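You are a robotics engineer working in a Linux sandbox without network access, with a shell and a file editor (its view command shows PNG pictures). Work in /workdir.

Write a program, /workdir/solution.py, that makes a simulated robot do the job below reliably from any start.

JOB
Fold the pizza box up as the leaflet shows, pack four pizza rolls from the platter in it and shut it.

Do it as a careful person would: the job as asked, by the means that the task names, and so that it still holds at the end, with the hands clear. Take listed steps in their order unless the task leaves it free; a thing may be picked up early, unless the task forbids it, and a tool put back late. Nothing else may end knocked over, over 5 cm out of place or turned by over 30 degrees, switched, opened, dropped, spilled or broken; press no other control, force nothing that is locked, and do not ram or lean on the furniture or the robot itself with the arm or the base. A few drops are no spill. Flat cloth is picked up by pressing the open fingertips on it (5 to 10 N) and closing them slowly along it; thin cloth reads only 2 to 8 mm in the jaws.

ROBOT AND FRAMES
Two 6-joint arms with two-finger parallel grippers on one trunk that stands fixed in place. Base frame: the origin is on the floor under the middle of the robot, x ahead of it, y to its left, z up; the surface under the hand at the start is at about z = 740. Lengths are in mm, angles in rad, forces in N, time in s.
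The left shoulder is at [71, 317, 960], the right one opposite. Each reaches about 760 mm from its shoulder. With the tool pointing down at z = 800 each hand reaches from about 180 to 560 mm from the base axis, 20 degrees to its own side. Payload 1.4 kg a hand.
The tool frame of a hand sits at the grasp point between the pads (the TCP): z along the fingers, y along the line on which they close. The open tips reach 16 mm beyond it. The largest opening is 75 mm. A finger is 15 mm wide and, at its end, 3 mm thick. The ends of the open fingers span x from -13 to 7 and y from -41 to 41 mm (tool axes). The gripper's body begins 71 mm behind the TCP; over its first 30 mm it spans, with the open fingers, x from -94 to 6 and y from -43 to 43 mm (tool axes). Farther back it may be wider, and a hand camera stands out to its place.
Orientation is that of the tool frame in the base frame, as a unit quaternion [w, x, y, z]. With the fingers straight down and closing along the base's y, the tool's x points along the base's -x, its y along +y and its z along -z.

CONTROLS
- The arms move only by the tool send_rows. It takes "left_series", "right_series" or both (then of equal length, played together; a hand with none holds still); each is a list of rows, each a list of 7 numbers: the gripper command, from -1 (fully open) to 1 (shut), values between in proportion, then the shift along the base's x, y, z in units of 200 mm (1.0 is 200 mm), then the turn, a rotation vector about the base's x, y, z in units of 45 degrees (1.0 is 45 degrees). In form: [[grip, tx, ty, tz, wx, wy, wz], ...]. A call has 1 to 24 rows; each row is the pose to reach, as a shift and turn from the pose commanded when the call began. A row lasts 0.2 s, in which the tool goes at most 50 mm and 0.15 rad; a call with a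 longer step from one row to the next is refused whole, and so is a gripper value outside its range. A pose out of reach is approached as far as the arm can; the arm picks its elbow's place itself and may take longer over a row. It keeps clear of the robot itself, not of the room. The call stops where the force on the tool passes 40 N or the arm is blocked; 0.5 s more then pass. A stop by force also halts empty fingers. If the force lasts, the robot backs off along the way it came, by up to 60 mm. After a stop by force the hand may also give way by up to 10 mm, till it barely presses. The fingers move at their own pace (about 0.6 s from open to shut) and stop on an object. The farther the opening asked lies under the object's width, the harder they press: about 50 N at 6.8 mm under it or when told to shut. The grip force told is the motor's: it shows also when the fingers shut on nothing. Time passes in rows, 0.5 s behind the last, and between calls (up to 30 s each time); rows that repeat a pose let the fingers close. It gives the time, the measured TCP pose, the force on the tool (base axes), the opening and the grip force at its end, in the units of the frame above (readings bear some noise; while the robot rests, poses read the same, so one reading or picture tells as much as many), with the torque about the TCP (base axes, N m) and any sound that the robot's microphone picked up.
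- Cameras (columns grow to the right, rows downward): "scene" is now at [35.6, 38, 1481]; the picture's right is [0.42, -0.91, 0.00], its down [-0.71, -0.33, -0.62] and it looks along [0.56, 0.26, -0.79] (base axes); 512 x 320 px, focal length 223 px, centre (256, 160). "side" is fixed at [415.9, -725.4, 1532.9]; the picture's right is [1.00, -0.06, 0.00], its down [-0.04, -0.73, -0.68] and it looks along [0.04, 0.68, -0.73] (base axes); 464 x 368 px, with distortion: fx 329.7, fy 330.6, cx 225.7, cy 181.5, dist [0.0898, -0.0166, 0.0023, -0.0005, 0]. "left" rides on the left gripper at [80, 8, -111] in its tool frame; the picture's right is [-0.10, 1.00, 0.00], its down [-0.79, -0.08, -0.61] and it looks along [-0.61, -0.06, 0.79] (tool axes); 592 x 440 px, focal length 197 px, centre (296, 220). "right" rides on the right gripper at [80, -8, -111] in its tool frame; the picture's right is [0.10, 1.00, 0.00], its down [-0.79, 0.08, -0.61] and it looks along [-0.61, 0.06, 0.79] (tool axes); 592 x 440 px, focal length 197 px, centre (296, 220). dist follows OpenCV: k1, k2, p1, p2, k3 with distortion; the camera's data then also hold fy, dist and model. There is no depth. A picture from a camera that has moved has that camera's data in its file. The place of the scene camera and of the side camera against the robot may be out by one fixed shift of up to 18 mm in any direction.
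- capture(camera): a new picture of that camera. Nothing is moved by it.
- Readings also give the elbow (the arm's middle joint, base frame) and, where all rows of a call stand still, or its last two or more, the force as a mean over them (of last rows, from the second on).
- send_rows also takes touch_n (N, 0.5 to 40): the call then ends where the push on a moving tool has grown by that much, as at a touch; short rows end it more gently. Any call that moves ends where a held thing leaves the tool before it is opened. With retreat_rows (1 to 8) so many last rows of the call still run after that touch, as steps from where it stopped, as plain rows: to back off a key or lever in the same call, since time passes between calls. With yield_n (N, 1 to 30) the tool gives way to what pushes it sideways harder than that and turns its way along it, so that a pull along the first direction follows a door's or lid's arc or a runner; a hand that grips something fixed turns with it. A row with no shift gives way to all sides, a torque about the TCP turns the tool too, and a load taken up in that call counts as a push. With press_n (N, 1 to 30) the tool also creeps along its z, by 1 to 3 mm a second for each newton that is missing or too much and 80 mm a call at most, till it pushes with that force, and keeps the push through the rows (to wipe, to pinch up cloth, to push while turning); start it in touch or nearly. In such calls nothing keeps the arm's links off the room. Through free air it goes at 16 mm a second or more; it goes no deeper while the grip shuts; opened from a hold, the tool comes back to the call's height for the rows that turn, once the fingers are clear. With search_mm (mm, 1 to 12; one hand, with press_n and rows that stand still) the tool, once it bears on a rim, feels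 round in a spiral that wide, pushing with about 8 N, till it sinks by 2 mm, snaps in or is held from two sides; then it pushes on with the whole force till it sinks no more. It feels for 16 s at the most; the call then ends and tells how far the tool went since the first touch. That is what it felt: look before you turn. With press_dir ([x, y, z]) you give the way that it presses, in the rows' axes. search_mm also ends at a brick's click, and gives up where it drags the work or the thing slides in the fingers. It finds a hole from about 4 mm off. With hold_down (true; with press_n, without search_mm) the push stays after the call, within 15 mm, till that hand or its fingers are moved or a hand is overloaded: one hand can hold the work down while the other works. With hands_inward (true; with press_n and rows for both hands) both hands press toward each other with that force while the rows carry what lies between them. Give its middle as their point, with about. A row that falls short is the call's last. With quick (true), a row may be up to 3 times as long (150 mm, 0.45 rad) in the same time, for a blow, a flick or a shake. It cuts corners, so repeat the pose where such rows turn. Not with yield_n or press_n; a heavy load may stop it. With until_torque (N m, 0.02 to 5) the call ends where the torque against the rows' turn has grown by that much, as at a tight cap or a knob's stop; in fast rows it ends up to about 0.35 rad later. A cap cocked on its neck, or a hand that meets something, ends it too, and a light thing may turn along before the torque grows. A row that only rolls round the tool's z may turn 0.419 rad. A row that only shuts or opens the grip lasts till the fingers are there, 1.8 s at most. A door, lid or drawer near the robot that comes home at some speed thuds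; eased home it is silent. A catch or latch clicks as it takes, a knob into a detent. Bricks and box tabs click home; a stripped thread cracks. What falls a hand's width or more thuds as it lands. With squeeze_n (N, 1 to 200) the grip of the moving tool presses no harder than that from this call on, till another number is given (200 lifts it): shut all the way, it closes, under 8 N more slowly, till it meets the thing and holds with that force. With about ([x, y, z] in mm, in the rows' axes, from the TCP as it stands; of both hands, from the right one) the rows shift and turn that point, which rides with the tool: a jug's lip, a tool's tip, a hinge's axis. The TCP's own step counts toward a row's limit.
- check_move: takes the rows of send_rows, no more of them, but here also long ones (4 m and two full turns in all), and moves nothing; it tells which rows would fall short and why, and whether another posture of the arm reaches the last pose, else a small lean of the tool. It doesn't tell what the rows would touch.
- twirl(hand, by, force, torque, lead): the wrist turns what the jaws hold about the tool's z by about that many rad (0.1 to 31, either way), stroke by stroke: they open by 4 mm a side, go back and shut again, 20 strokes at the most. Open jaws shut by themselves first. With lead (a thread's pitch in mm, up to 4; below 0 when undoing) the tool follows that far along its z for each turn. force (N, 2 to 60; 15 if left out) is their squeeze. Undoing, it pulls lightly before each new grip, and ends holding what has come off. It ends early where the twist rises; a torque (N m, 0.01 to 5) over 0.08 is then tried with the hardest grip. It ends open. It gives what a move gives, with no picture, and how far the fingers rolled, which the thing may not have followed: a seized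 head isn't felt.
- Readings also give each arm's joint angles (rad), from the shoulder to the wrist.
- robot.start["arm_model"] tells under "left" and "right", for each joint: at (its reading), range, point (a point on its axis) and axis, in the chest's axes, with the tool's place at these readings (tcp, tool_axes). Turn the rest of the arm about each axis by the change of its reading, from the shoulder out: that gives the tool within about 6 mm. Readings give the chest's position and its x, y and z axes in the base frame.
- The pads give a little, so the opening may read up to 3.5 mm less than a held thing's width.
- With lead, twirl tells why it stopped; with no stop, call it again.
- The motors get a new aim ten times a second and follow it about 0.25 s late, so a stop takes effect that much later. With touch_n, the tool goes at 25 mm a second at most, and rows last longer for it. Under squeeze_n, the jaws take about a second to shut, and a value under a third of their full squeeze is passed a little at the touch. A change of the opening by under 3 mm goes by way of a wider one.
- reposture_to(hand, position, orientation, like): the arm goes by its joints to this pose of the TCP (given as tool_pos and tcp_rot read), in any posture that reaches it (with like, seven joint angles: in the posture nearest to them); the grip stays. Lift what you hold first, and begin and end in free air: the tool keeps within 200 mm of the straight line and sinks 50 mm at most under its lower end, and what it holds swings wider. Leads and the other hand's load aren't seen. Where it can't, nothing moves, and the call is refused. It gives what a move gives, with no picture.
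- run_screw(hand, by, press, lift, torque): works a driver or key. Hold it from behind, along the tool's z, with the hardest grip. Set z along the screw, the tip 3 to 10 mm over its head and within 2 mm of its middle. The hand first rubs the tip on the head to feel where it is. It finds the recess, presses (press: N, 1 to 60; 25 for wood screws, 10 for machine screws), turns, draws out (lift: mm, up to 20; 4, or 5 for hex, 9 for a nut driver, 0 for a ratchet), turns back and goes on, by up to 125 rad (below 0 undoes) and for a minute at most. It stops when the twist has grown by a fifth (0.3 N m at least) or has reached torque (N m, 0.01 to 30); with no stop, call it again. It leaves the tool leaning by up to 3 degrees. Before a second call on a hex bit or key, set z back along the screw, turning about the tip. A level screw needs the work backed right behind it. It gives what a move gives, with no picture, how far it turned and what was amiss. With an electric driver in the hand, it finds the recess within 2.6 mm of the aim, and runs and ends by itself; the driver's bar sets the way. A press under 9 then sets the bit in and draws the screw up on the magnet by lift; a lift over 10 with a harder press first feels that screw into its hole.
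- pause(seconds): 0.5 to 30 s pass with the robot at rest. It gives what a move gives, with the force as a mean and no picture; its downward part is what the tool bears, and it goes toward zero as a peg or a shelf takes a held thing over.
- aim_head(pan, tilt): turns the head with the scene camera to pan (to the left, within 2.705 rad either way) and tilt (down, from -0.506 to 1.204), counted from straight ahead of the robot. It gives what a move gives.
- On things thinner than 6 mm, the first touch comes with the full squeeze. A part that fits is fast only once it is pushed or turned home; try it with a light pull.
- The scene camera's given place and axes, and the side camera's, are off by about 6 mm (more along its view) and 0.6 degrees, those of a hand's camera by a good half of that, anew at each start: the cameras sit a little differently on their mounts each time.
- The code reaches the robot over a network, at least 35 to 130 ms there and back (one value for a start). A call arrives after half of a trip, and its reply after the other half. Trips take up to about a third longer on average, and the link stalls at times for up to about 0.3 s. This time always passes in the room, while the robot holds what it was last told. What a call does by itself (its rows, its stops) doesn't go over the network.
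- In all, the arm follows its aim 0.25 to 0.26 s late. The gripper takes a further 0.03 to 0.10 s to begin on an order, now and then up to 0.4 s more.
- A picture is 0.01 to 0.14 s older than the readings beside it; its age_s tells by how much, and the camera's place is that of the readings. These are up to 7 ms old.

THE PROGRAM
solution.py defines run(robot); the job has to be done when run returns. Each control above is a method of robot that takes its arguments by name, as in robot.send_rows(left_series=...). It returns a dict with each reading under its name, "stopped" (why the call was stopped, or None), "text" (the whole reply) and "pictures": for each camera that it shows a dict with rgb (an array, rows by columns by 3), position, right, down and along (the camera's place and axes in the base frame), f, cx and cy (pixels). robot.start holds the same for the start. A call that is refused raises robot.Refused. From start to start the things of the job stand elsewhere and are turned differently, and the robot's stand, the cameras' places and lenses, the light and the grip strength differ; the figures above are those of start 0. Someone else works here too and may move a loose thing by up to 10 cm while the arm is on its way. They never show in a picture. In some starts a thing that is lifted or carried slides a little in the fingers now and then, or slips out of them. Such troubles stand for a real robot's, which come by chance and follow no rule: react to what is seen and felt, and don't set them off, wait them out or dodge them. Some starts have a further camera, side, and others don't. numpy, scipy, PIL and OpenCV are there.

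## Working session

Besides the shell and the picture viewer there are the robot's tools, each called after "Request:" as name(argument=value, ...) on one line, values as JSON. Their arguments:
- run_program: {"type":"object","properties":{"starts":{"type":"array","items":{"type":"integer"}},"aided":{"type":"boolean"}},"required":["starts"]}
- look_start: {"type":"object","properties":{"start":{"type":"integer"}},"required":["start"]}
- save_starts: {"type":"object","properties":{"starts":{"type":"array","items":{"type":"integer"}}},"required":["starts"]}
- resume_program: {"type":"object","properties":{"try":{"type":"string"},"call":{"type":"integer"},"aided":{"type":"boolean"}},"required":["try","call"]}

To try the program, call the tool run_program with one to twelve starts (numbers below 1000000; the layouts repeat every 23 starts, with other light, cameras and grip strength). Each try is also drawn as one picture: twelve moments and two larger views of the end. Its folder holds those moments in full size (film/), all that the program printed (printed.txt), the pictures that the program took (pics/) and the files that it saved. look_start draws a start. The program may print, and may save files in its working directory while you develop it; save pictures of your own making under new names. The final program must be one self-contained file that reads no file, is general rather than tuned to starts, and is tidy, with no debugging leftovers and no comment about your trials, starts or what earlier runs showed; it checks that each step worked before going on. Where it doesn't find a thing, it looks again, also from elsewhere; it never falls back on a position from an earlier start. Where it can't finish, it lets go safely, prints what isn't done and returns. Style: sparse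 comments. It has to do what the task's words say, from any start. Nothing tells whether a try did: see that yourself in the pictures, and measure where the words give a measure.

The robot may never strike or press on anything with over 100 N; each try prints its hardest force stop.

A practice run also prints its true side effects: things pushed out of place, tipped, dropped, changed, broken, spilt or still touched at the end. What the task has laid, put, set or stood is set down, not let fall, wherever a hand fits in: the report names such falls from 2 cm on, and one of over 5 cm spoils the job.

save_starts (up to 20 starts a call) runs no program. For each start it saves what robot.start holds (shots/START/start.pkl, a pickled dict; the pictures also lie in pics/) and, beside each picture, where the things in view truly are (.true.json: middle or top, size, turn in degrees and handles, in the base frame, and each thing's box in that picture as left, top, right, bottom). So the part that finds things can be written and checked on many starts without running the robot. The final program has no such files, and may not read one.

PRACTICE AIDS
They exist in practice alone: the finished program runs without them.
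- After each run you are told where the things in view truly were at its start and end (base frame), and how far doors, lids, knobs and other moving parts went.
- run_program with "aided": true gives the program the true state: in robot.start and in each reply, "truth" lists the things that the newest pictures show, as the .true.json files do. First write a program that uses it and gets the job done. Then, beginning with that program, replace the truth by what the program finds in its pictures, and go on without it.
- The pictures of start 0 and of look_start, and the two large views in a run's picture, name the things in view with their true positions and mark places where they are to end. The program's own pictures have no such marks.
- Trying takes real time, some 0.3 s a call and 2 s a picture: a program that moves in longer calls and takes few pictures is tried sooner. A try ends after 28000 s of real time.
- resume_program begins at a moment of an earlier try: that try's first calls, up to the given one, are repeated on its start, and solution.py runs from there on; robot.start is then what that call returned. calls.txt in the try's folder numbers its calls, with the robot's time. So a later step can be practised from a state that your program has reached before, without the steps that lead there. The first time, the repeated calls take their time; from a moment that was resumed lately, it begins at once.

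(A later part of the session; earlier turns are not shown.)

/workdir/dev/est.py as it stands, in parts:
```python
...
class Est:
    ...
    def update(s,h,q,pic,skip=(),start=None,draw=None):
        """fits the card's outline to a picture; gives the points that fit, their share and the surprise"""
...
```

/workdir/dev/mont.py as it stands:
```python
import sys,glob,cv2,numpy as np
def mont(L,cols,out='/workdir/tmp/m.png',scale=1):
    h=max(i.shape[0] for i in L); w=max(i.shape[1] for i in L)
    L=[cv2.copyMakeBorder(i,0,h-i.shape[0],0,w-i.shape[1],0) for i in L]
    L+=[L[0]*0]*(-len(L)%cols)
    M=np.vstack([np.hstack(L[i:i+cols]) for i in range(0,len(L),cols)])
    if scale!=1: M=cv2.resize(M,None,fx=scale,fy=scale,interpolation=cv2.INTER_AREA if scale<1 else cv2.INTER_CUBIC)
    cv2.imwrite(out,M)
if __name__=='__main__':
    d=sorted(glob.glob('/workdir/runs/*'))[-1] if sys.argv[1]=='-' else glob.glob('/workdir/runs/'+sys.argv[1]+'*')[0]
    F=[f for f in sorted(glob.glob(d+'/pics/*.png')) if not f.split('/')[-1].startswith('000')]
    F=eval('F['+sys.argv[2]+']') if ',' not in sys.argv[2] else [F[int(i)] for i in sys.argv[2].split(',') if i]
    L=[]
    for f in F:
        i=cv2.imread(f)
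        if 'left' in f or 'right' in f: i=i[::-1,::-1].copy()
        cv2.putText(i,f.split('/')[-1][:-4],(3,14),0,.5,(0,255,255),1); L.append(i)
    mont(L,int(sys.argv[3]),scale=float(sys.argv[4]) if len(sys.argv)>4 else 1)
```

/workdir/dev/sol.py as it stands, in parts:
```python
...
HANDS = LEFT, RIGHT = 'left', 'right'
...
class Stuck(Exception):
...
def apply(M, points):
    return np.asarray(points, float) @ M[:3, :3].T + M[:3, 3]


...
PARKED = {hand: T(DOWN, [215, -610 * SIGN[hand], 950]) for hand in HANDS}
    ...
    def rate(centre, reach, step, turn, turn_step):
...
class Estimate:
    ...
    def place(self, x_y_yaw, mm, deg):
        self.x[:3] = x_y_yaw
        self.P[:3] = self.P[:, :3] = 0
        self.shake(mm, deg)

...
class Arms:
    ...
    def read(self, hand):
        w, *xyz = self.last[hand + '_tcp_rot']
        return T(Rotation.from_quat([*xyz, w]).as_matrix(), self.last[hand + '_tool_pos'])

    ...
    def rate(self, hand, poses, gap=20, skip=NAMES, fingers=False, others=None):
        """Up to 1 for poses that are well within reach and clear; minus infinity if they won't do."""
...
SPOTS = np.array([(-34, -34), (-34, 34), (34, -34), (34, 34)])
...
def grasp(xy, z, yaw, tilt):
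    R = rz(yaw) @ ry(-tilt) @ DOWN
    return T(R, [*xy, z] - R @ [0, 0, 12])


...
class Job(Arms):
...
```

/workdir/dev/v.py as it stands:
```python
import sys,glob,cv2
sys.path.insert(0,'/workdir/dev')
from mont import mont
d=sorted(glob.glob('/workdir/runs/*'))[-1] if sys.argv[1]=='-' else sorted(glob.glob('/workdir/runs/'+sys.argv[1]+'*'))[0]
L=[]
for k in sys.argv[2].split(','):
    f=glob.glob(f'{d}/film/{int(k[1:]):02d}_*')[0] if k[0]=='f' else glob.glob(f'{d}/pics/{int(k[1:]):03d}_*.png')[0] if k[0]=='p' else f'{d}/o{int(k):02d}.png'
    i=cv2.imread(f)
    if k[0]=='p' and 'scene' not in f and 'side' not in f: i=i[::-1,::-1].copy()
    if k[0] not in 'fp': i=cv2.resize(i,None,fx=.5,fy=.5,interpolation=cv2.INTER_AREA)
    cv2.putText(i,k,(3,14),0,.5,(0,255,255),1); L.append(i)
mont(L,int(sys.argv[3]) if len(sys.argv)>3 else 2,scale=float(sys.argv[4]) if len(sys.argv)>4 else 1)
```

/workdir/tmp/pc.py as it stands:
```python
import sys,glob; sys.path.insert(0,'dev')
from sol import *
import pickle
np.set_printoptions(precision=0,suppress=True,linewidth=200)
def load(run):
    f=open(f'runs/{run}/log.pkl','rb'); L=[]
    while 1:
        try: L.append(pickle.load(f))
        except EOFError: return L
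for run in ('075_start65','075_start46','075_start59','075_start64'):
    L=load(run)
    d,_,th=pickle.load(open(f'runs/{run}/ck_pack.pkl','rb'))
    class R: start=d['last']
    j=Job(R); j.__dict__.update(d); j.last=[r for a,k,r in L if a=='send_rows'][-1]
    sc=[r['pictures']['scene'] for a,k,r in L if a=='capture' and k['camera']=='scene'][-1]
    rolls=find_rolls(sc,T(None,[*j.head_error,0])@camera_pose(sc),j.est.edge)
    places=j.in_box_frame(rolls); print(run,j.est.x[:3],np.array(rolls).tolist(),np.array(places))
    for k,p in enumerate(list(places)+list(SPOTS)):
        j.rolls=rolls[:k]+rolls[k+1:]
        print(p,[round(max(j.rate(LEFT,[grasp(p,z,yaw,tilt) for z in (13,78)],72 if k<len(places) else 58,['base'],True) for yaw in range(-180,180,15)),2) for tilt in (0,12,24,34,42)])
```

```bash
cd /workdir; for r in runs/076*; do echo == $r; grep -vE "^  look" $r/out.txt | cut -c1-200 | sed -E 's/x_roll//'; done
```

```text
== runs/076_start46
ROLL [528 306] N 6 yaw -90 tilt 12 0.6
   42 [ 361. -136.] z9 46.3/8.9 42.1/4.6 42.1/4.6 42.1/5.0
   58 [ 362. -139.] z11 45.8/8.2 41.8/5.1 41.8/5.6 41.8/5.7
   71 [ 362. -141.] z12 43.2/8.0 42.4/4.5 42.4/5.0 42.4/4.2
ROLL [448 340] N 2 yaw -90 tilt 0 0.71
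   87 [404. -63.] z9 47.6/5.3 46.8/2.1 46.8/1.6 46.8/1.8
   101 [403. -65.] z11 44.5/5.0 44.2/3.0 44.2/3.0 44.2/2.0
   > 110 147.2  l ['stopped in row 3 (left hand): the held thing left the tool; the commanded pose is now the measured one']
   116 [402. -63.] z10 50.5/2.9 50.5/2.2 50.0/0.0 4.1/0.1
ROLL [570 396] N 3 yaw -90 tilt 24 0.26
   131 [ 441. -184.] z9 47.0/4.4 42.5/3.7 42.6/4.7 42.6/4.9
   146 [ 441. -184.] z13 46.6/3.7 42.2/4.2 42.2/5.4 42.2/4.9
   160 [ 441. -184.] z10 46.6/8.9 44.4/3.0 44.4/3.0 44.4/2.9
ROLL [488 430] N 4.5 yaw -135 tilt 0 0.63
   174 [ 484. -111.] z9 45.7/2.1 42.6/5.1 42.6/5.1 42.5/5.1
   189 [ 482. -113.] z10 44.8/9.0 43.8/3.6 43.8/3.5 43.8/3.3
   202 [ 482. -113.] z9 45.6/4.7 42.0/4.6 42.0/5.0 42.0/4.9
END 204 254.3 box[451 -81 741],8,0 
== runs/076_start47
ROLL [300 176] N 3 yaw -90 tilt 0 0.97
   40 [259.  19.] z8 46.4/1.6 43.3/4.4 43.3/4.0 43.3/3.9
   53 [261.  19.] z8 46.7/6.4 46.0/2.1 46.0/2.4 46.0/2.1
   66 [261.  19.] z11 46.0/3.4 45.2/2.7 45.2/1.9 45.2/2.9
ROLL [388 186] N 4.5 yaw -90 tilt 0 0.94
   82 [268. -67.] z9 46.4/1.7 43.3/3.9 43.3/4.3 43.3/4.1
   97 [268. -69.] z11 47.9/1.2 44.5/3.2 44.5/3.2 44.5/3.7
   112 [266. -69.] z9 45.2/4.8 40.3/14.1 40.7/6.0 40.7/5.4
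ROLL [290 268] N 6 yaw -105 tilt 0 0.97
   128 [351.  28.] z10 43.3/4.4 43.3/3.7 43.3/3.8 43.3/4.0
   141 [351.  24.] z9 45.6/10.7 41.0/6.2 41.0/5.6 41.0/5.7
   154 [351.  24.] z11 44.8/11.9 38.8/7.2 38.8/7.0 38.8/7.0
ROLL [376 280] N 2 yaw -90 tilt 0 0.93
   169 [362. -58.] z9 47.9/6.3 47.1/1.6 47.1/1.9 47.1/2.0
   182 [362. -60.] z11 47.5/4.3 46.7/2.8 46.7/1.6 46.7/2.0
   195 [362. -60.] z10 48.6/9.9 47.1/1.7 47.1/1.2 47.1/1.4
END 197 265.2 box[354 -84 741],1,0 
== runs/076_start51
Traceback (most recent call last):
  File "/workdir/dev/exp.py", line 102, in run
    if 'code' in CFG: exec(open('/workdir/dev/'+CFG['code']).read(),{**globals(),'s':j})
                      ~~~~^^^^^^^^^^^^^^^^^^^^^^^^^^^^^^^^^^^^^^^^^^^^^^^^^^^^^^^^^^^^^^
  File "<string>", line 3, in <module>
  File "/workdir/dev/sol.py", line 1112, in survey
    raise Stuck('the blank is out of reach')
sol.Stuck: the blank is out of reach
END 15 28.2 box[ 442 -213  741],-44,0 
== runs/076_start54
ROLL [446 146] N 4.5 yaw -90 tilt 0 0.88
   36 [ 317. -286.] z11 46.7/3.4 43.0/4.5 43.0/4.1 43.0/3.8
   49 [ 319. -284.] z10 46.0/7.2 41.9/5.3 41.9/5.0 41.9/5.1
   62 [ 319. -284.] z9 45.3/8.9 44.2/2.8 44.2/2.5 44.2/2.9
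ROLL [364 192] N 6 yaw -90 tilt 0 0.82
   75 [ 402. -248.] z11 43.5/5.1 39.8/7.1 39.8/6.9 39.8/7.1
   87 [ 402. -248.] z10 44.2/10.3 39.8/5.9 39.8/6.8 39.8/6.6
   99 [ 402. -248.] z11 44.4/10.2 40.0/6.2 40.0/6.3 40.0/6.6
ROLL [488 220] N 2 yaw -90 tilt 0 0.87
   113 [ 353. -364.] z11 46.2/2.1 46.2/1.6 46.2/2.3 46.2/1.5
   126 [ 353. -364.] z10 46.7/7.9 44.9/2.6 44.9/2.4 44.9/3.1
   140 [ 355. -365.] z9 46.5/2.5 46.2/1.7 46.2/1.6 46.2/2.1
ROLL [406 268] N 3 yaw -90 tilt 0 0.71
   154 [ 438. -326.] z9 47.8/10.0 45.3/2.5 45.3/2.5 45.3/2.2
   167 [ 440. -327.] z9 47.8/2.0 44.4/3.0 44.4/3.1 44.4/2.7
   180 [ 441. -328.] z10 45.5/8.3 44.4/2.9 44.4/3.0 44.4/2.7
END 182 230.6 box[ 403 -276  741],38,0 
== runs/076_start59
ROLL [604 112] N 2 yaw -90 tilt 34 0.53
   > 29 58.1  l ['stopped in row 3 (left hand): the held thing left the tool; the commanded pose is now the measured one']
   38 [380. -23.] z26 38.5/3.4 38.3/1.7 0.0/15.0 0.0/32.2
   53 [375. -10.] z10 46.2/6.4 45.5/2.4 45.5/2.9 45.5/2.5
   67 [375. -10.] z12 46.6/5.4 46.0/1.7 46.0/2.6 46.0/2.6
ROLL [548 178] N 3 yaw -90 tilt 24 0.64
   85 [423.  51.] z12 46.6/3.5 43.1/4.4 43.1/4.4 43.1/4.4
   98 [423.  51.] z10 47.3/6.6 42.5/5.5 42.5/5.3 42.5/5.6
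   114 [423.  49.] z13 47.1/5.8 42.0/5.4 42.0/5.8 42.0/5.3
ROLL [676 172] N 4.5 yaw -90 tilt 42 0.44
  unseen
ROLL [622 238] N 6 yaw -90 tilt 34 0.53
   132 [501.   2.] z11 42.7/7.3 42.2/4.9 42.2/4.4 42.2/4.6
   145 [500.  -1.] z11 44.2/8.6 39.6/8.1 39.6/7.8 39.6/8.3
   161 [500.  -1.] z14 45.3/2.3 42.0/3.5 42.0/3.7 42.0/4.3
END 163 212.3 box[ 450 -240  741],-21,0 
== runs/076_start62
ROLL [374 126] N 4.5 yaw -120 tilt 0 0.94
   39 [382.  -1.] z10 45.3/4.2 41.9/5.4 37.8/12.8 37.5/6.6
   52 [380.  -3.] z9 41.5/5.3 38.1/5.5 38.1/5.6 38.1/5.3
   65 [378.  -3.] z9 42.5/1.9 39.1/4.0 39.1/3.9 39.1/4.0
ROLL [466 144] N 6 yaw -120 tilt 0 0.95
   79 [385. -98.] z10 42.8/6.5 42.5/5.1 42.5/5.8 42.5/5.3
   94 [385. -98.] z12 45.6/5.2 42.2/5.7 42.2/5.8 42.2/5.6
   107 [383. -97.] z8 45.6/3.0 42.5/5.1 42.5/4.9 42.5/5.1
ROLL [354 210] N 2 yaw -90 tilt 0 0.98
   > 116 150.7  l ['stopped in row 3 (left hand): the held thing left the tool; the commanded pose is now the measured one']
   123 [470.  -1.] z9 48.0/8.0 46.8/1.7 20.5/0.1 0.0/0.0
   136 [446.   1.] z10 47.1/5.5 46.5/2.1 46.5/1.6 46.5/2.4
   149 [445.  -1.] z9 47.4/10.6 45.0/2.4 45.0/2.9 45.0/2.8
ROLL [448 230] N 3 yaw -90 tilt 0 0.99
   163 [473. -96.] z9 46.8/2.9 43.1/4.2 43.1/4.5 43.1/4.6
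   176 [472. -97.] z9 48.4/1.3 45.0/3.0 45.0/3.1 45.0/3.2
   190 [472. -97.] z9 46.5/2.2 42.8/5.4 42.8/4.6 42.8/4.9
END 192 236.3 box[ 450 -257  741],11,0 
== runs/076_start64
ROLL [554 212] N 2 yaw -90 tilt 24 0.73
   42 [308.   8.] z9 47.9/6.9 46.6/2.2 46.6/1.3 46.6/2.2
   55 [308.   8.] z11 47.3/6.5 46.2/2.5 46.2/1.8 46.2/2.3
   68 [308.   8.] z10 47.9/9.0 46.6/1.3 46.6/1.2 46.6/1.4
ROLL [494 268] N 3 yaw -135 tilt 0 0.79
   82 [341.  87.] z10 46.2/3.3 42.5/5.2 42.5/5.2 42.5/4.9
   97 [338.  84.] z10 46.2/3.9 45.9/2.2 45.9/1.6 45.9/1.8
   110 [334.  83.] z8 44.2/3.9 44.2/2.5 44.2/2.9 44.2/3.4
ROLL [622 290] N 4.5 yaw -90 tilt 34 0.34
   125 [392. -32.] z11 44.9/4.7 40.8/5.9 40.8/6.1 40.8/6.4
   140 [390. -33.] z9 44.5/4.6 40.5/6.0 40.5/5.9 40.5/6.0
   154 [388. -31.] z11 44.5/5.2 41.1/5.6 41.1/5.0 41.1/5.3
ROLL [544 338] N 6 yaw -90 tilt 24 0.69
   170 [424.  44.] z9 45.2/5.1 39.4/6.0 39.4/4.6 39.4/5.0
   183 [424.  46.] z10 42.5/5.4 35.4/5.8 35.7/6.5 35.7/6.4
   197 [421.  47.] z10 38.4/4.4 35.0/6.1 35.0/6.8 35.0/6.3
END 199 256.5 box[503 -91 741],-14,0 
== runs/076_start65
ROLL [488  84] N 2 yaw -135 tilt 12 0.76
   40 [ 208. -199.] z10 47.8/8.7 46.5/1.9 46.5/1.9 46.5/2.4
   53 [ 207. -201.] z10 47.8/5.9 46.8/1.3 46.8/1.7 46.8/2.5
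   66 [ 207. -201.] z9 47.5/3.1 47.5/1.5 47.5/1.3 47.5/2.1
ROLL [418 130] N 3 yaw -90 tilt 0 0.83
   80 [ 286. -167.] z11 46.5/10.9 45.0/2.5 45.0/2.7 45.0/2.3
   93 [ 287. -165.] z9 44.8/6.5 44.2/3.4 44.2/3.2 44.2/3.4
   106 [ 289. -166.] z9 47.8/1.4 44.2/3.6 44.2/3.3 44.2/4.1
ROLL [540 160] N 4.5 yaw -30 tilt 0 0.68
   120 [ 243. -284.] z11 45.5/4.4 41.8/5.4 41.8/6.0 41.8/5.5
   133 [ 247. -286.] z10 45.2/10.5 44.0/2.9 44.0/3.2 44.0/2.7
   148 [ 248. -288.] z10 45.2/10.5 44.0/3.0 44.0/3.3 44.0/3.1
ROLL [470 208] N 6 yaw -90 tilt 0 0.85
   163 [ 325. -254.] z10 46.0/5.8 42.2/5.8 42.2/6.3 42.2/6.3
   176 [ 328. -253.] z10 45.5/3.0 42.5/5.4 42.5/5.0 42.5/5.5
   189 [ 328. -253.] z9 45.8/3.7 42.5/5.0 42.5/5.6 42.5/5.0
END 191 259.1 box[ 418 -198  741],33,0 
```

```bash
cd /workdir; sed -n 20,45p runs/076_start59/trace.txt | cut -c1-120; ls runs/076_start59/pics | head -30
```

```text
16 t37.6 travel:950<viewpoint<survey l24 [147.   -3.4  67.6] g75.0/0 F[ 1. -0.  1.] box[ 450 -240  741],-21,0  cpu2
17 capture {'camera': 'left'} survey:1109 
  look 5 l survey:1115 [412] n422 s0.96 hand[-2.3  2.6  0.4] box[ 0.3 -1.  -0.2]  
18 t43.4 travel:950<park<overview l24 [707.  513.7 194.3] g75.0/0 F[-1.  1. -2.] box[ 450 -240  741],-21,0  
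19 aim_head {'pan': 0, 'tilt': 1.0} overview:1153 
20 capture {'camera': 'scene'} overview:1154 
21 t49.1 travel:950 l19 [378.6 -26.1  85.8] g71.9/0 F[ -0. -10.  -0.] box[ 450 -240  741],-21,0  
22 capture {'camera': 'left'} sighted:1760 
23 t50.2 exact:877 l2 [377.8 -24.9  41.5] g71.9/0 F[ 0. -1.  3.] box[ 450 -240  741],-21,0  
24 t51.0 exact:877 l1 [379.2 -25.3  40.6] g71.9/0 F[0. 1. 1.] box[ 450 -240  741],-21,0  
25 t52.0  l2 [381.4 -35.8  25.8] g71.9/0 F[-0. -5.  1.] box[ 450 -240  741],-21,0  
26 t54.9  l1 [380.8 -38.   24.6] g38.5/3 F[ 1. -7.  0.] box[ 450 -240  741],-21,0  
27 t56.5  l4 [382.  -37.8  23.8] g38.3/2 F[ 1. -0.  2.] box[ 450 -240  741],-21,0  
28 capture {'camera': 'left'}  
29 t58.1  l3 [382.1 -21.2  31.3] g22.2/0 F[0. 5. 0.] box[ 450 -240  741],-21,0  stopped in row 3 (left hand): the held t
30 t59.3  l1 [382.4 -22.3  34.7] g0.0/15 F[-1.  1. -1.] box[ 450 -240  741],-21,0  
31 t61.2  l6 [381.7 -26.2  41.7] g0.0/32 F[-1.  1. -0.] box[ 450 -240  741],-21,0  
32 t62.0 exact:877 l1 [381.8 -27.1  34. ] g0.0/32 F[ 1. -3.  2.] box[ 450 -240  741],-21,0  
33 t62.8 exact:877 l1 [381.  -24.5  30.2] g0.0/32 F[-0. -1. -0.] box[ 450 -240  741],-21,0  
34 t63.6 exact:877 l1 [379.7 -24.2  30.4] g0.0/32 F[ 1. -0. -0.] box[ 450 -240  741],-21,0  
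35 t64.4 exact:877 l1 [381.9 -24.1  29.8] g0.0/32 F[-1.  6. -0.] box[ 450 -240  741],-21,0  
36 t65.4  l2 [381.7 -33.   25.2] g0.0/32 F[-1.  7.  4.] box[ 450 -240  741],-21,0  
37 t67.5  l3 [380.7 -33.8  26.7] g59.8/0 F[ 0.  1. -1.] box[ 450 -240  741],-21,0  
38 t68.5  l2 [378.3 -23.2  81.4] g59.8/0 F[-0.  3. -2.] box[ 450 -240  741],-21,0  
39 t69.8 travel:950 l1 [378.9 -24.1  83.7] g71.9/0 F[-1.  2. -1.] box[ 450 -240  741],-21,0  
40 capture {'camera': 'left'} sighted:1760 
000_left.json
000_left.png
000_right.json
000_right.png
000_scene.json
000_scene.png
000_side.json
000_side.png
005_scene.json
005_scene.png
008_right.json
008_right.png
010_right.json
010_right.png
012_right.json
012_right.png
015_right.json
015_right.png
019_scene.json
019_scene.png
022_left.json
022_left.png
026_scene.json
026_scene.png
028_left.json
028_left.png
036_left.json
036_left.png
050_left.json
050_left.png
```

```bash
cd /workdir; python3 - <<'E'
exec(open('tmp/pc.py').read().split("for run in")[0])
L=load('076_start59')
ims=[L[n][2]['pictures']['left']['rgb'][::-1,::-1,::-1] for n in (22,28,40)]+[L[n][2]['pictures']['left']['rgb'][::-1,::-1,::-1] for n in range(41,120) if L[n][0]=='capture'][2:3]
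cv2.imwrite('tmp/m.png',np.vstack([np.hstack(ims[:2]),np.hstack(ims[2:])]))
for n in (24,25,26): print(L[n][1], L[n][2]['left_tool_pos'], L[n][2].get('left_joint angles'))
E
```

```text
{'left_series': [[-0.9199999999999999, 0.0029756193566868204, 0.0080518912786372, -0.011357692693214858, 9.040706946014535e-06, -3.8329710926377336e-05, -6.5584297120596455e-06]]} [604.1, 108.9, 793.3] [0.33, 0.995, 0.0, 1.166, 0.384, 1.539, -0.021]
{'left_series': [[-0.9199999999999999, -0.0008110324648703226, -1.1542303273799347e-05, -0.07254015325355397, 1.6227408588463355e-05, 5.0098740002596506e-05, 2.0580232801843501e-07], [-0.9199999999999999, -0.001622064929740077, -2.308460654703026e-05, -0.14508030650710851, 3.245481717667635e-05, 0.00010019748000492074, 4.1160465655354123e-07]]} [614.2, 107.3, 778.2] [0.328, 1.031, 0.0, 1.182, 0.291, 1.538, -0.024]
{'left_series': [[1.0, -5.684341886080802e-16, 2.1316282072803005e-16, 0.0, 0.0, 0.0, 0.0]], 'squeeze_n': 2} [615.9, 106.0, 777.0] [0.328, 1.035, 0.0, 1.185, 0.272, 1.539, -0.03]
```

View /workdir/tmp/m.png

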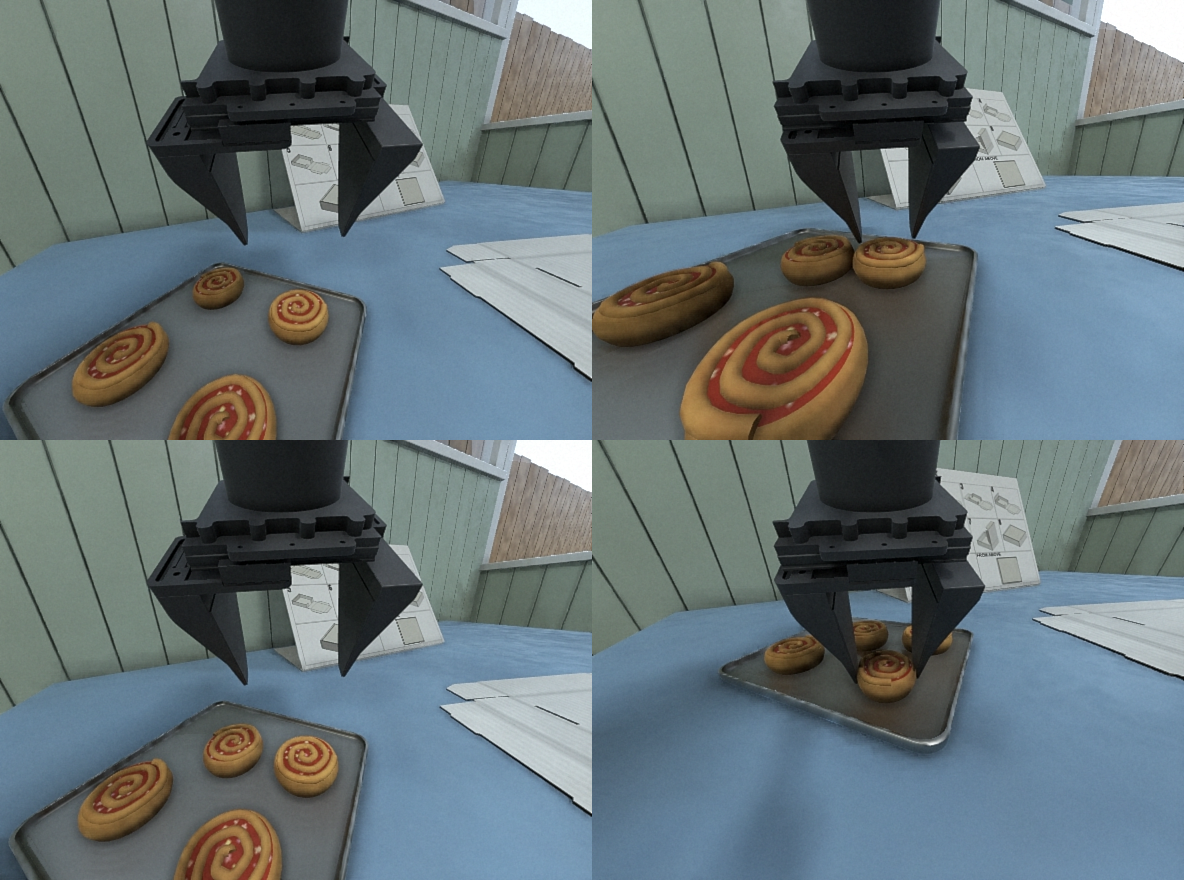

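```bash
cd /workdir; cat > tmp/pc3.py <<'E'
exec(open('tmp/pc.py').read().split("for run in")[0])
run='075_start65'
d,_,th=pickle.load(open(f'runs/{run}/ck_pack.pkl','rb'))
class R: start=d['last']
j=Job(R); j.__dict__.update(d)
j.last=dict(j.last); 
for h in HANDS:
    j.last[h+'_tool_pos']=PARKED[h][:3,3]; j.last[h+'_tcp_rot']=[0,0,1,0]
for S in (34,38):
  spots=SPOTS*S/34
  for x,y in ((360,-160),(360,-120),(360,-80),(400,-120),(400,-80),(430,-90),(430,-50)):
    j.est.place([x,y,np.pi/2],1,1); out=[]
    for k,p in enumerate(spots):
        j.rolls=[apply(j.box,[*q,0])[:2] for q in spots[:k]]
        out.append([max(j.rate(LEFT,[grasp(p,z,yaw,tilt) for z in (19,78)],58,['base'],True) for yaw in range(-180,180,15)) for tilt in (0,12,24,34,42)])
    print(S,x,y,*[' '.join('  - ' if v<-5 else f'{v:4.1f}' for v in o)+' |' for o in out])
E
OMP_NUM_THREADS=1 python3 tmp/pc3.py; sed -n 1,200p dev/dry.py | head -70
```

```text
34 360 -160   -    -    -   0.8  0.8 |   -    -    -  -1.2   -  |  0.0   -   0.8  0.8  0.7 |  0.3 -1.1  0.1  0.1 -1.1 |
34 360 -120   -    -   0.8  0.8  0.7 | -1.2 -1.1   -  -1.2 -1.1 |  0.4  0.8  0.8  0.8  0.7 |  0.4 -1.1  0.2  0.1 -1.1 |
34 360 -80  0.4  0.1  0.8  0.8  0.7 |  0.7 -1.1  0.2  0.1  0.2 |  0.5  0.8  0.8  0.7  0.7 |  0.4 -1.1  0.1  0.1 -1.1 |
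34 400 -120   -    -   0.1  0.8  0.7 |   -    -   0.3 -1.2   -  |  0.3   -   0.8  0.7  0.7 |  0.4  0.5  0.3  0.1 -1.1 |
34 400 -80   -    -   0.8  0.7  0.7 |  0.2  0.6  0.3 -1.2 -1.1 |  0.4  0.8  0.8  0.7  0.7 |  0.4  0.5  0.3  0.1 -1.1 |
34 430 -90   -    -   0.2  0.7  0.7 |   -    -   0.5  0.0   -  |  0.3   -   0.8  0.7  0.7 |  0.4  0.5  0.5  0.1 -1.1 |
34 430 -50   -    -   0.8  0.7  0.7 |  0.2  0.7  0.5  0.0 -1.1 |  0.4  0.8  0.7  0.7  0.7 |  0.4  0.5  0.5  0.1 -1.1 |
38 360 -160   -    -    -   0.7  0.8 |   -    -   0.0  0.0   -  |  0.1   -   0.8  0.8  0.7 |  0.5  0.0  0.1  0.0  0.0 |
38 360 -120   -    -   0.7  0.8  0.7 | -1.2  0.0  0.0  0.0   -  |  0.8  0.8  0.8  0.7  0.7 |  0.5  0.0  0.1  0.0  0.0 |
38 360 -80  0.2   -   0.8  0.8  0.7 |  0.5  0.0  0.1  0.0  0.0 |  0.9  0.8  0.8  0.7  0.7 |  0.5  0.0  0.1  0.0  0.0 |
38 400 -120   -    -    -   0.8  0.7 |   -    -   0.1  0.0   -  |  0.2   -   0.8  0.7  0.7 |  0.5  0.7  0.1  0.0  0.0 |
38 400 -80   -    -   0.8  0.7  0.7 | -0.0  0.4  0.1  0.0   -  |  0.8  0.8  0.8  0.7  0.7 |  0.7  0.7  0.1  0.0  0.1 |
38 430 -90   -    -    -   0.7  0.7 |   -    -   0.2  0.0   -  |  0.3   -   0.8  0.7  0.7 |  0.6  0.7  0.2  0.0  0.1 |
38 430 -50   -    -   0.8  0.7  0.7 | -0.0  0.4  0.2  0.0   -  |  0.8  0.8  0.7  0.7  0.7 |  0.6  0.7  0.2  0.0  0.1 |
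"""kinematic dry run: no physics, no pictures"""
import sys,pickle,glob,json,traceback,time; sys.path.insert(0,'/workdir/dev'); sys.dont_write_bytecode=True
import sol
from sol import *
np.set_printoptions(precision=1,suppress=True,linewidth=220,legacy='1.25')
EDGE=[286,210,278,286,254,218,258,290,218,314,348,246,204,324,272,200,236,278,330,272,278,266,276]
FOOT=[(720,660),(660,616),700,690,(680,708),(620,640),700,720,(736,676),752,754,660,640,802,690,(578,686),(626,666),(692,740),776,710,690,735,680]
def names():
    f=sys._getframe(1); o=[]
    while f: o.append(f.f_code.co_name); f=f.f_back
    return o
class Rob:
    class Refused(Exception): pass
    def __init__(s,start): s.start=start; s.st={k:v for k,v in start.items() if k!='pictures'}; s.n=0; s.rows=0
    def aim_head(s,**k): pass
    def pause(s,**k): return s.st
    def send_rows(s,**k):
        h='left' if 'left_series' in k else 'right'; R=np.array(k[h+'_series']); A=s.job.command[h]; s.n+=1; s.rows+=len(R); prev=A
        for r in R:
            M=T(rotv(r[4:]*rad(45))@A[:3,:3],A[:3,3]+200*r[1:4]); assert apart(prev,M,50,.15)<=1; prev=M
        st=s.st=dict(s.st); st[h+'_tool_pos']=M[:3,3]; x,y,z,w=Rotation.from_matrix(M[:3,:3]).as_quat(); st[h+'_tcp_rot']=[w,x,y,z]
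        N=names(); th=50 if 'carry' in N else 9 if 'seat' in N or 'press_tabs' in N else 3
        st[h+'_finger_gap']=max((1-R[-1,0])*37.5,th); st['stopped']=None; st[h+'_finger_force']=5; st['text']='click' if 'press_tabs' in N and 'let_go' not in N and 'grip' not in N and 'travel' not in N and 'exact' not in N else ''
        return st
class Dry(Job):
    def view(s,*a): return None
    def capture(s,c): return None
    def survey(s,hand,spots):
        for k,(X,Y,z,lean) in enumerate(spots):
            try: s.viewpoint(hand,X,Y,z,(-lean,lean),range(20*k,360,60),75)
            except Stuck: print('   no survey spot',hand,k)
        s.est.eye[hand]=np.eye(4)
    def fit(s,v):
        N=names()
        if 'pinch' in N and 'approach' not in N:
            for n in s.unsure: s.est.guess(n,17,1)
        s.unsure={}; return True
    def follow(s,hand,M,gap=None,*a,**k): s.to(hand,M,gap); return 0
    def overview(s,pan=0):
        for h in HANDS: s.park(h)
        return None,None
    def find(s):
        s.overview(); s.survey(RIGHT,[(-20,0,50,0),(-130,20,90,20),(-230,30,90,20),(-30,30,70,20)])
    def squeeze(s,name,*a,**k):
        Job.squeeze(s,name,*a,**k); print("  squeeze",name)
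    def choose(s,hand,options,poses,cost=lambda *o:0,**room):
        options=list(options); best=Job.choose(s,hand,options,poses,cost,**room); r=s.rate(hand,poses(*best),**room); N=[n for n in names()[1:] if n not in('approach',)]
        if V or r<.15 and N[0]!='viewpoint': print('  ',N[0],hand[0],best,round(r,2))
        return best
    def route(s,hand,goal,gap):
        Q,spare=Job.route(s,hand,goal,gap)
        if spare<-2: print('   tight',names()[2:5],hand,round(spare))
        return Q,spare
    def shift(s,goal):
        Job.shift(s,goal); print('  shift',s.est.x[:2].round(),round(np.degrees(s.est.x[2])-90))
    def drag(s,goal):
        Job.drag(s,goal); print('  drag',s.est.x[:2].round())
    def carry(s,roll,spot):
        print('  carry',roll,spot,s.plan_carry(roll,spot)) if V else 0
        s.target=roll; Job.carry(s,roll,spot); k=np.argmin([norm(p-roll) for p in s.in_box_frame(s.world)]); s.world[k]=apply(s.box,[*spot,0])[:2]
    def lid_state(s):
        s.park(LEFT); s.viewpoint(RIGHT,110,90,130,(-30,-15,15,30)); return dict(LID=92)
    def attempt(s,name,step):
        try: step(); return True
        except Stuck as e:
            print('  STUCK',name,e,'<'.join(f'{f.name}:{f.lineno}' for f in traceback.extract_tb(sys.exc_info()[2])[::-1] if f.filename.endswith('sol.py'))); return False
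V='-v' in sys.argv
for L in [int(a) for a in sys.argv[1:] if a!='-v']:
    st=pickle.load(open(f'/workdir/shots/{L}/start.pkl','rb')); th=[t for f in glob.glob(f'/workdir/shots/{L}/pics/*.true.json') for t in (lambda d:d if isinstance(d,list) else d.get('things',d.get('truth')))(json.load(open(f)))]
    box=next(t for t in th if t['name']=='pizza box'); rolls={tuple(t['centre'][:2]) for t in th if t['name']=='pizza roll'}
```

```bash
cd /workdir; grep -n "" runs/075_start56/out.txt | cut -c1-200 | sed -n 1,40p; grep -vE "^  look" runs/075_start56/trace.txt | awk '$1>=138 && $1<=162' | cut -c1-170
```

```text
1:MARK find 0 t0 box[ 496 -164  741],9,0 
2:MARK sides 15 t31 box[ 496 -164  741],9,0 
3: 27 t56 pinch nS 86  | box[ 503 -165  742],9,0 nS=18
4: 42 t89 crimp nS True | box[ 512 -157  741],8,0 nS=64
5: 52 t114 shift  | box[ 419 -182  741],1,0 nS=64
6: 64 t135 pinch fS 86  | box[ 422 -182  741],1,0 nS=63
7: 75 t149 pinch fS 85.2  | box[ 422 -183  741],1,0 nS=63
8: 86 t163 pinch fS 86.8  | box[ 422 -183  742],1,0 fS=10 nS=63
9:   > 95 175.3 pinch:1314<fold<sides r ['stopped in row 5 (right hand): the arm was blocked (hand on something outside); the commanded pose is now the measured one']
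10: 98 t178 pinch fS 84.5  | box[ 417 -184  741],1,0 fS=13 nS=63
11:  look 20 r look:1085<pinch<fold [84, -28, 90, -35, 91, 178] n179 s0.99 hand[ 1.  -0.3  0.8] box[-16.5  -1.7   0.9] fS:24/23 
12: 110 t199 pinch fS 87.5  | box[ 398 -186  741],2,0 fS=23 nS=63
13: 128 t240 crimp fS True | box[ 403 -179  742],2,0 fS=83 nS=63
14: 138 t258 shift  | box[ 429 -182  741],1,0 fS=83 nS=64
15:  look 26 r look:1085<squeeze<fold [91, 165] n172 s0.93 hand[-0.7 -0.  -0.5] box[-0.9 -0.1  0. ] nS:93/83 
16: 149 t280 squeeze nS  | box[ 429 -182  741],1,0 fS=83 nS=83
17:MARK ears 149 t280 box[ 429 -182  741],1,0 fS=83 nS=83
18:  look 27 r look:1085<approach<shift [184] n187 s0.98 hand[-0.5  1.   0. ] box[-0.1 -0.2 -0. ] nS:93/83 
19:  look 28 r look:1085<shift<settle [-14, -49, -27, -8, -18, -23, -18, 1, -18, 14, -18] n57 s0.41 hand[0.1 1.1 0. ] box[-134.7   86.1   -6.2] fS:83/63 nS:93/82 LOST
20:   > 160 293.3 travel:950<viewpoint<look_around r ['heard: thud']
21:  look 29 r look_around:1097<look<shift [-48, -46, -61, 16, -50, -5, -50, 11, -48, 10, -48] n64 s0.40 hand[ 0.6 -1.2 -0.4] box[-136.5 -133.9   11. ]  LOST
22:  look 30 r look_around:1097<look<shift [-64, -50, -48, -114, -67, -99, -67, -98, -67, -104, -67] n40 s0.19 hand[-2.6  0.6 -1.3] box[11.6 -5.3 -8.8]  LOST
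23:  look 31 r look_around:1097<look<shift [14, 17, 26, -29, 22, -4, 22, 0, 19, 8, 25] n117 s0.39 hand[ 3.3 -1.   0.1] box[10.5 11.4 -0.1]  LOST
24:  look 32 r look_around:1097<look<shift [-31, -8, -3, -1, -33, 3, -37, -20, -32, -30, -32] n93 s0.34 hand[ 1.6 -1.1  0.2] box[-145.9   30.8  -13.3]  LOST
25:While trying to turn the ears in: the box is not to be seen.
26:   at 167 look_around:1099<look:1088<shift:1240<settle:1271<ears:1566<attempt:1921
27:While trying to turn the ears in: the box is not to be seen.
28:   at 175 find:1174<attempt:1920
29:While trying to turn the ears in: the box is not to be seen.
30:   at 181 find:1174<attempt:1920
31:While trying to turn the ears in: the box is not to be seen.
32:   at 187 find:1174<attempt:1920
33:EXIT
34:END 187 312.1 box[ 228 -229   78],161,168 fS=63 nS=82
138 capture {'camera': 'right'} look:1085<shift<settle 
139 t260.4 travel:950<approach<squeeze r4 [-3.1 83.7 69.5] g75.0/0 F[-1.  3.  0.] box[ 429 -182  741],1,0 fS=83 nS=64 
140 capture {'camera': 'right'} look:1085<approach<squeeze 
141 t262.1 exact:877<squeeze<fold r2 [-2.2 81.2 20.8] g75.0/0 F[0. 1. 2.] box[ 429 -182  741],1,0 fS=83 nS=64 
142 t263.0 exact:877<squeeze<fold r1 [-1.4 86.9 16.7] g75.0/0 F[ 0. -1.  1.] box[ 429 -182  741],1,0 fS=83 nS=64 
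143 t264.5 squeeze:1410<fold<sides r4 [-3.5 88.7  4.9] g74.6/0 F[-1.  2. 19.] box[ 429 -182  741],1,0 fS=83 nS=64 
144 t266.4 squeeze:1411<fold<sides r6 [-4.6 71.9 15.6] g57.6/0 F[-1.  6. 22.] box[ 429 -182  741],1,0 fS=83 nS=92 
145 t268.7 squeeze:1412<fold<sides r8 [-4.8 60.   7. ] g23.0/7 F[-1.  7. 19.] box[ 429 -182  741],1,0 fS=83 nBE=-8 nFE=-8 nS=139 
146 pause {'seconds': 8} wait:872<squeeze<fold 
147 t279.4 squeeze:1416<fold<sides r7 [-1.  88.6 11.9] g69.4/0 F[-0. -5. -1.] box[ 429 -182  741],1,0 fS=83 nS=83 
148 t280.4 squeeze:1418<fold<sides r2 [ 2.  82.7 65.9] g69.5/0 F[-0. -2. -2.] box[ 429 -182  741],1,0 fS=83 nS=83 
149 capture {'camera': 'right'} look:1085<squeeze<fold 
150 t282.5 travel:950<approach<shift r1 [-38.5  80.5  75.4] g29.6/0 F[ 1. -1. -1.] box[ 429 -182  741],1,0 fS=83 nS=83 
151 capture {'camera': 'right'} look:1085<approach<shift 
152 t284.0 exact:877<grip<shift r2 [-39.3  95.9  31.1] g29.8/1 F[ 1. -3.  1.] box[ 420 -182  776],1,29 fS=83 nS=90 
153 t284.9 exact:877<grip<shift r1 [-39.2  99.4  25.3] g29.8/1 F[-0.  4.  3.] box[ 415 -182  782],1,36 fS=83 nS=90 
154 t285.7 exact:877<grip<shift r1 [-39.5  98.3  26. ] g29.8/1 F[1. 7. 4.] box[ 416 -182  781],1,35 fS=83 nS=90 
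155 t286.6 exact:877<grip<shift r1 [-39.6  97.1  27. ] g29.8/2 F[2. 7. 4.] box[ 417 -182  781],1,34 fS=83 nS=92 
156 t287.6 grip:1202<shift<settle r1 [-41.1  82.9  24.9] g0.0/43 F[1. 4. 1.] box[ 299 -181  700],2,34 fS=76 nS=83 
157 t288.5 grip:1203<shift<settle r1 [-41.2  82.8  25. ] g0.0/43 F[1. 3. 1.] box[ 299 -181  700],2,34 fS=76 nS=83 
158 t290.1 shift:1237<settle<ears r4 [-42.2  76.2  67.3] g29.9/0 F[1. 4. 0.] box[ 321 -176  706],-2,42 fS=63 nS=82 
159 capture {'camera': 'right'} look:1085<shift<settle 
160 t293.3 travel:950<viewpoint<look_around r2 [  4.6  30.7 132.8] g29.9/0 F[-0.  4. -1.] box[ 217 -219  111],162,160  heard: thud cpu2
161 capture {'camera': 'right'} look_around:1097<look<shift 
162 t297.0 travel:950<viewpoint<look_around r3 [-95.8  60.6 172.6] g29.9/0 F[-0. -3. -1.] box[ 228 -229   78],161,168  cpu2
```

```bash
cd /workdir; python3 dev/v.py 075_start56 26,27 2 1.3; grep -n "def score" -B2 -A16 src/b_vision.py
```

```text
388-        return new, new.count * (1.5 - .5 / max(new.share, .1)) - .3 * new.surprise
389-
390:    def score(self, view, **degrees):
391-        """How well the view shows the outline with these creases at these angles."""
392-        x = self.x.copy()
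393-        for name, deg in degrees.items():
394-            x[ANGLES[HINGES.index(name)]] = rad(deg)
395-        _, u, n, width, free, weight, _ = self.expected_edges(view, x)
396-        if not len(u):
397-            return 0
398-        offset, strength, shows = view.search(u + n * width[:, None] / 2, n, 2.5 + width / 2, free)
399-        near = np.exp(-np.maximum(abs(offset) - width / 2, 0)**2 / 8)
400-        return weight @ (np.minimum(strength / .12, 1) * near - .5 * shows)
401-
402-
```

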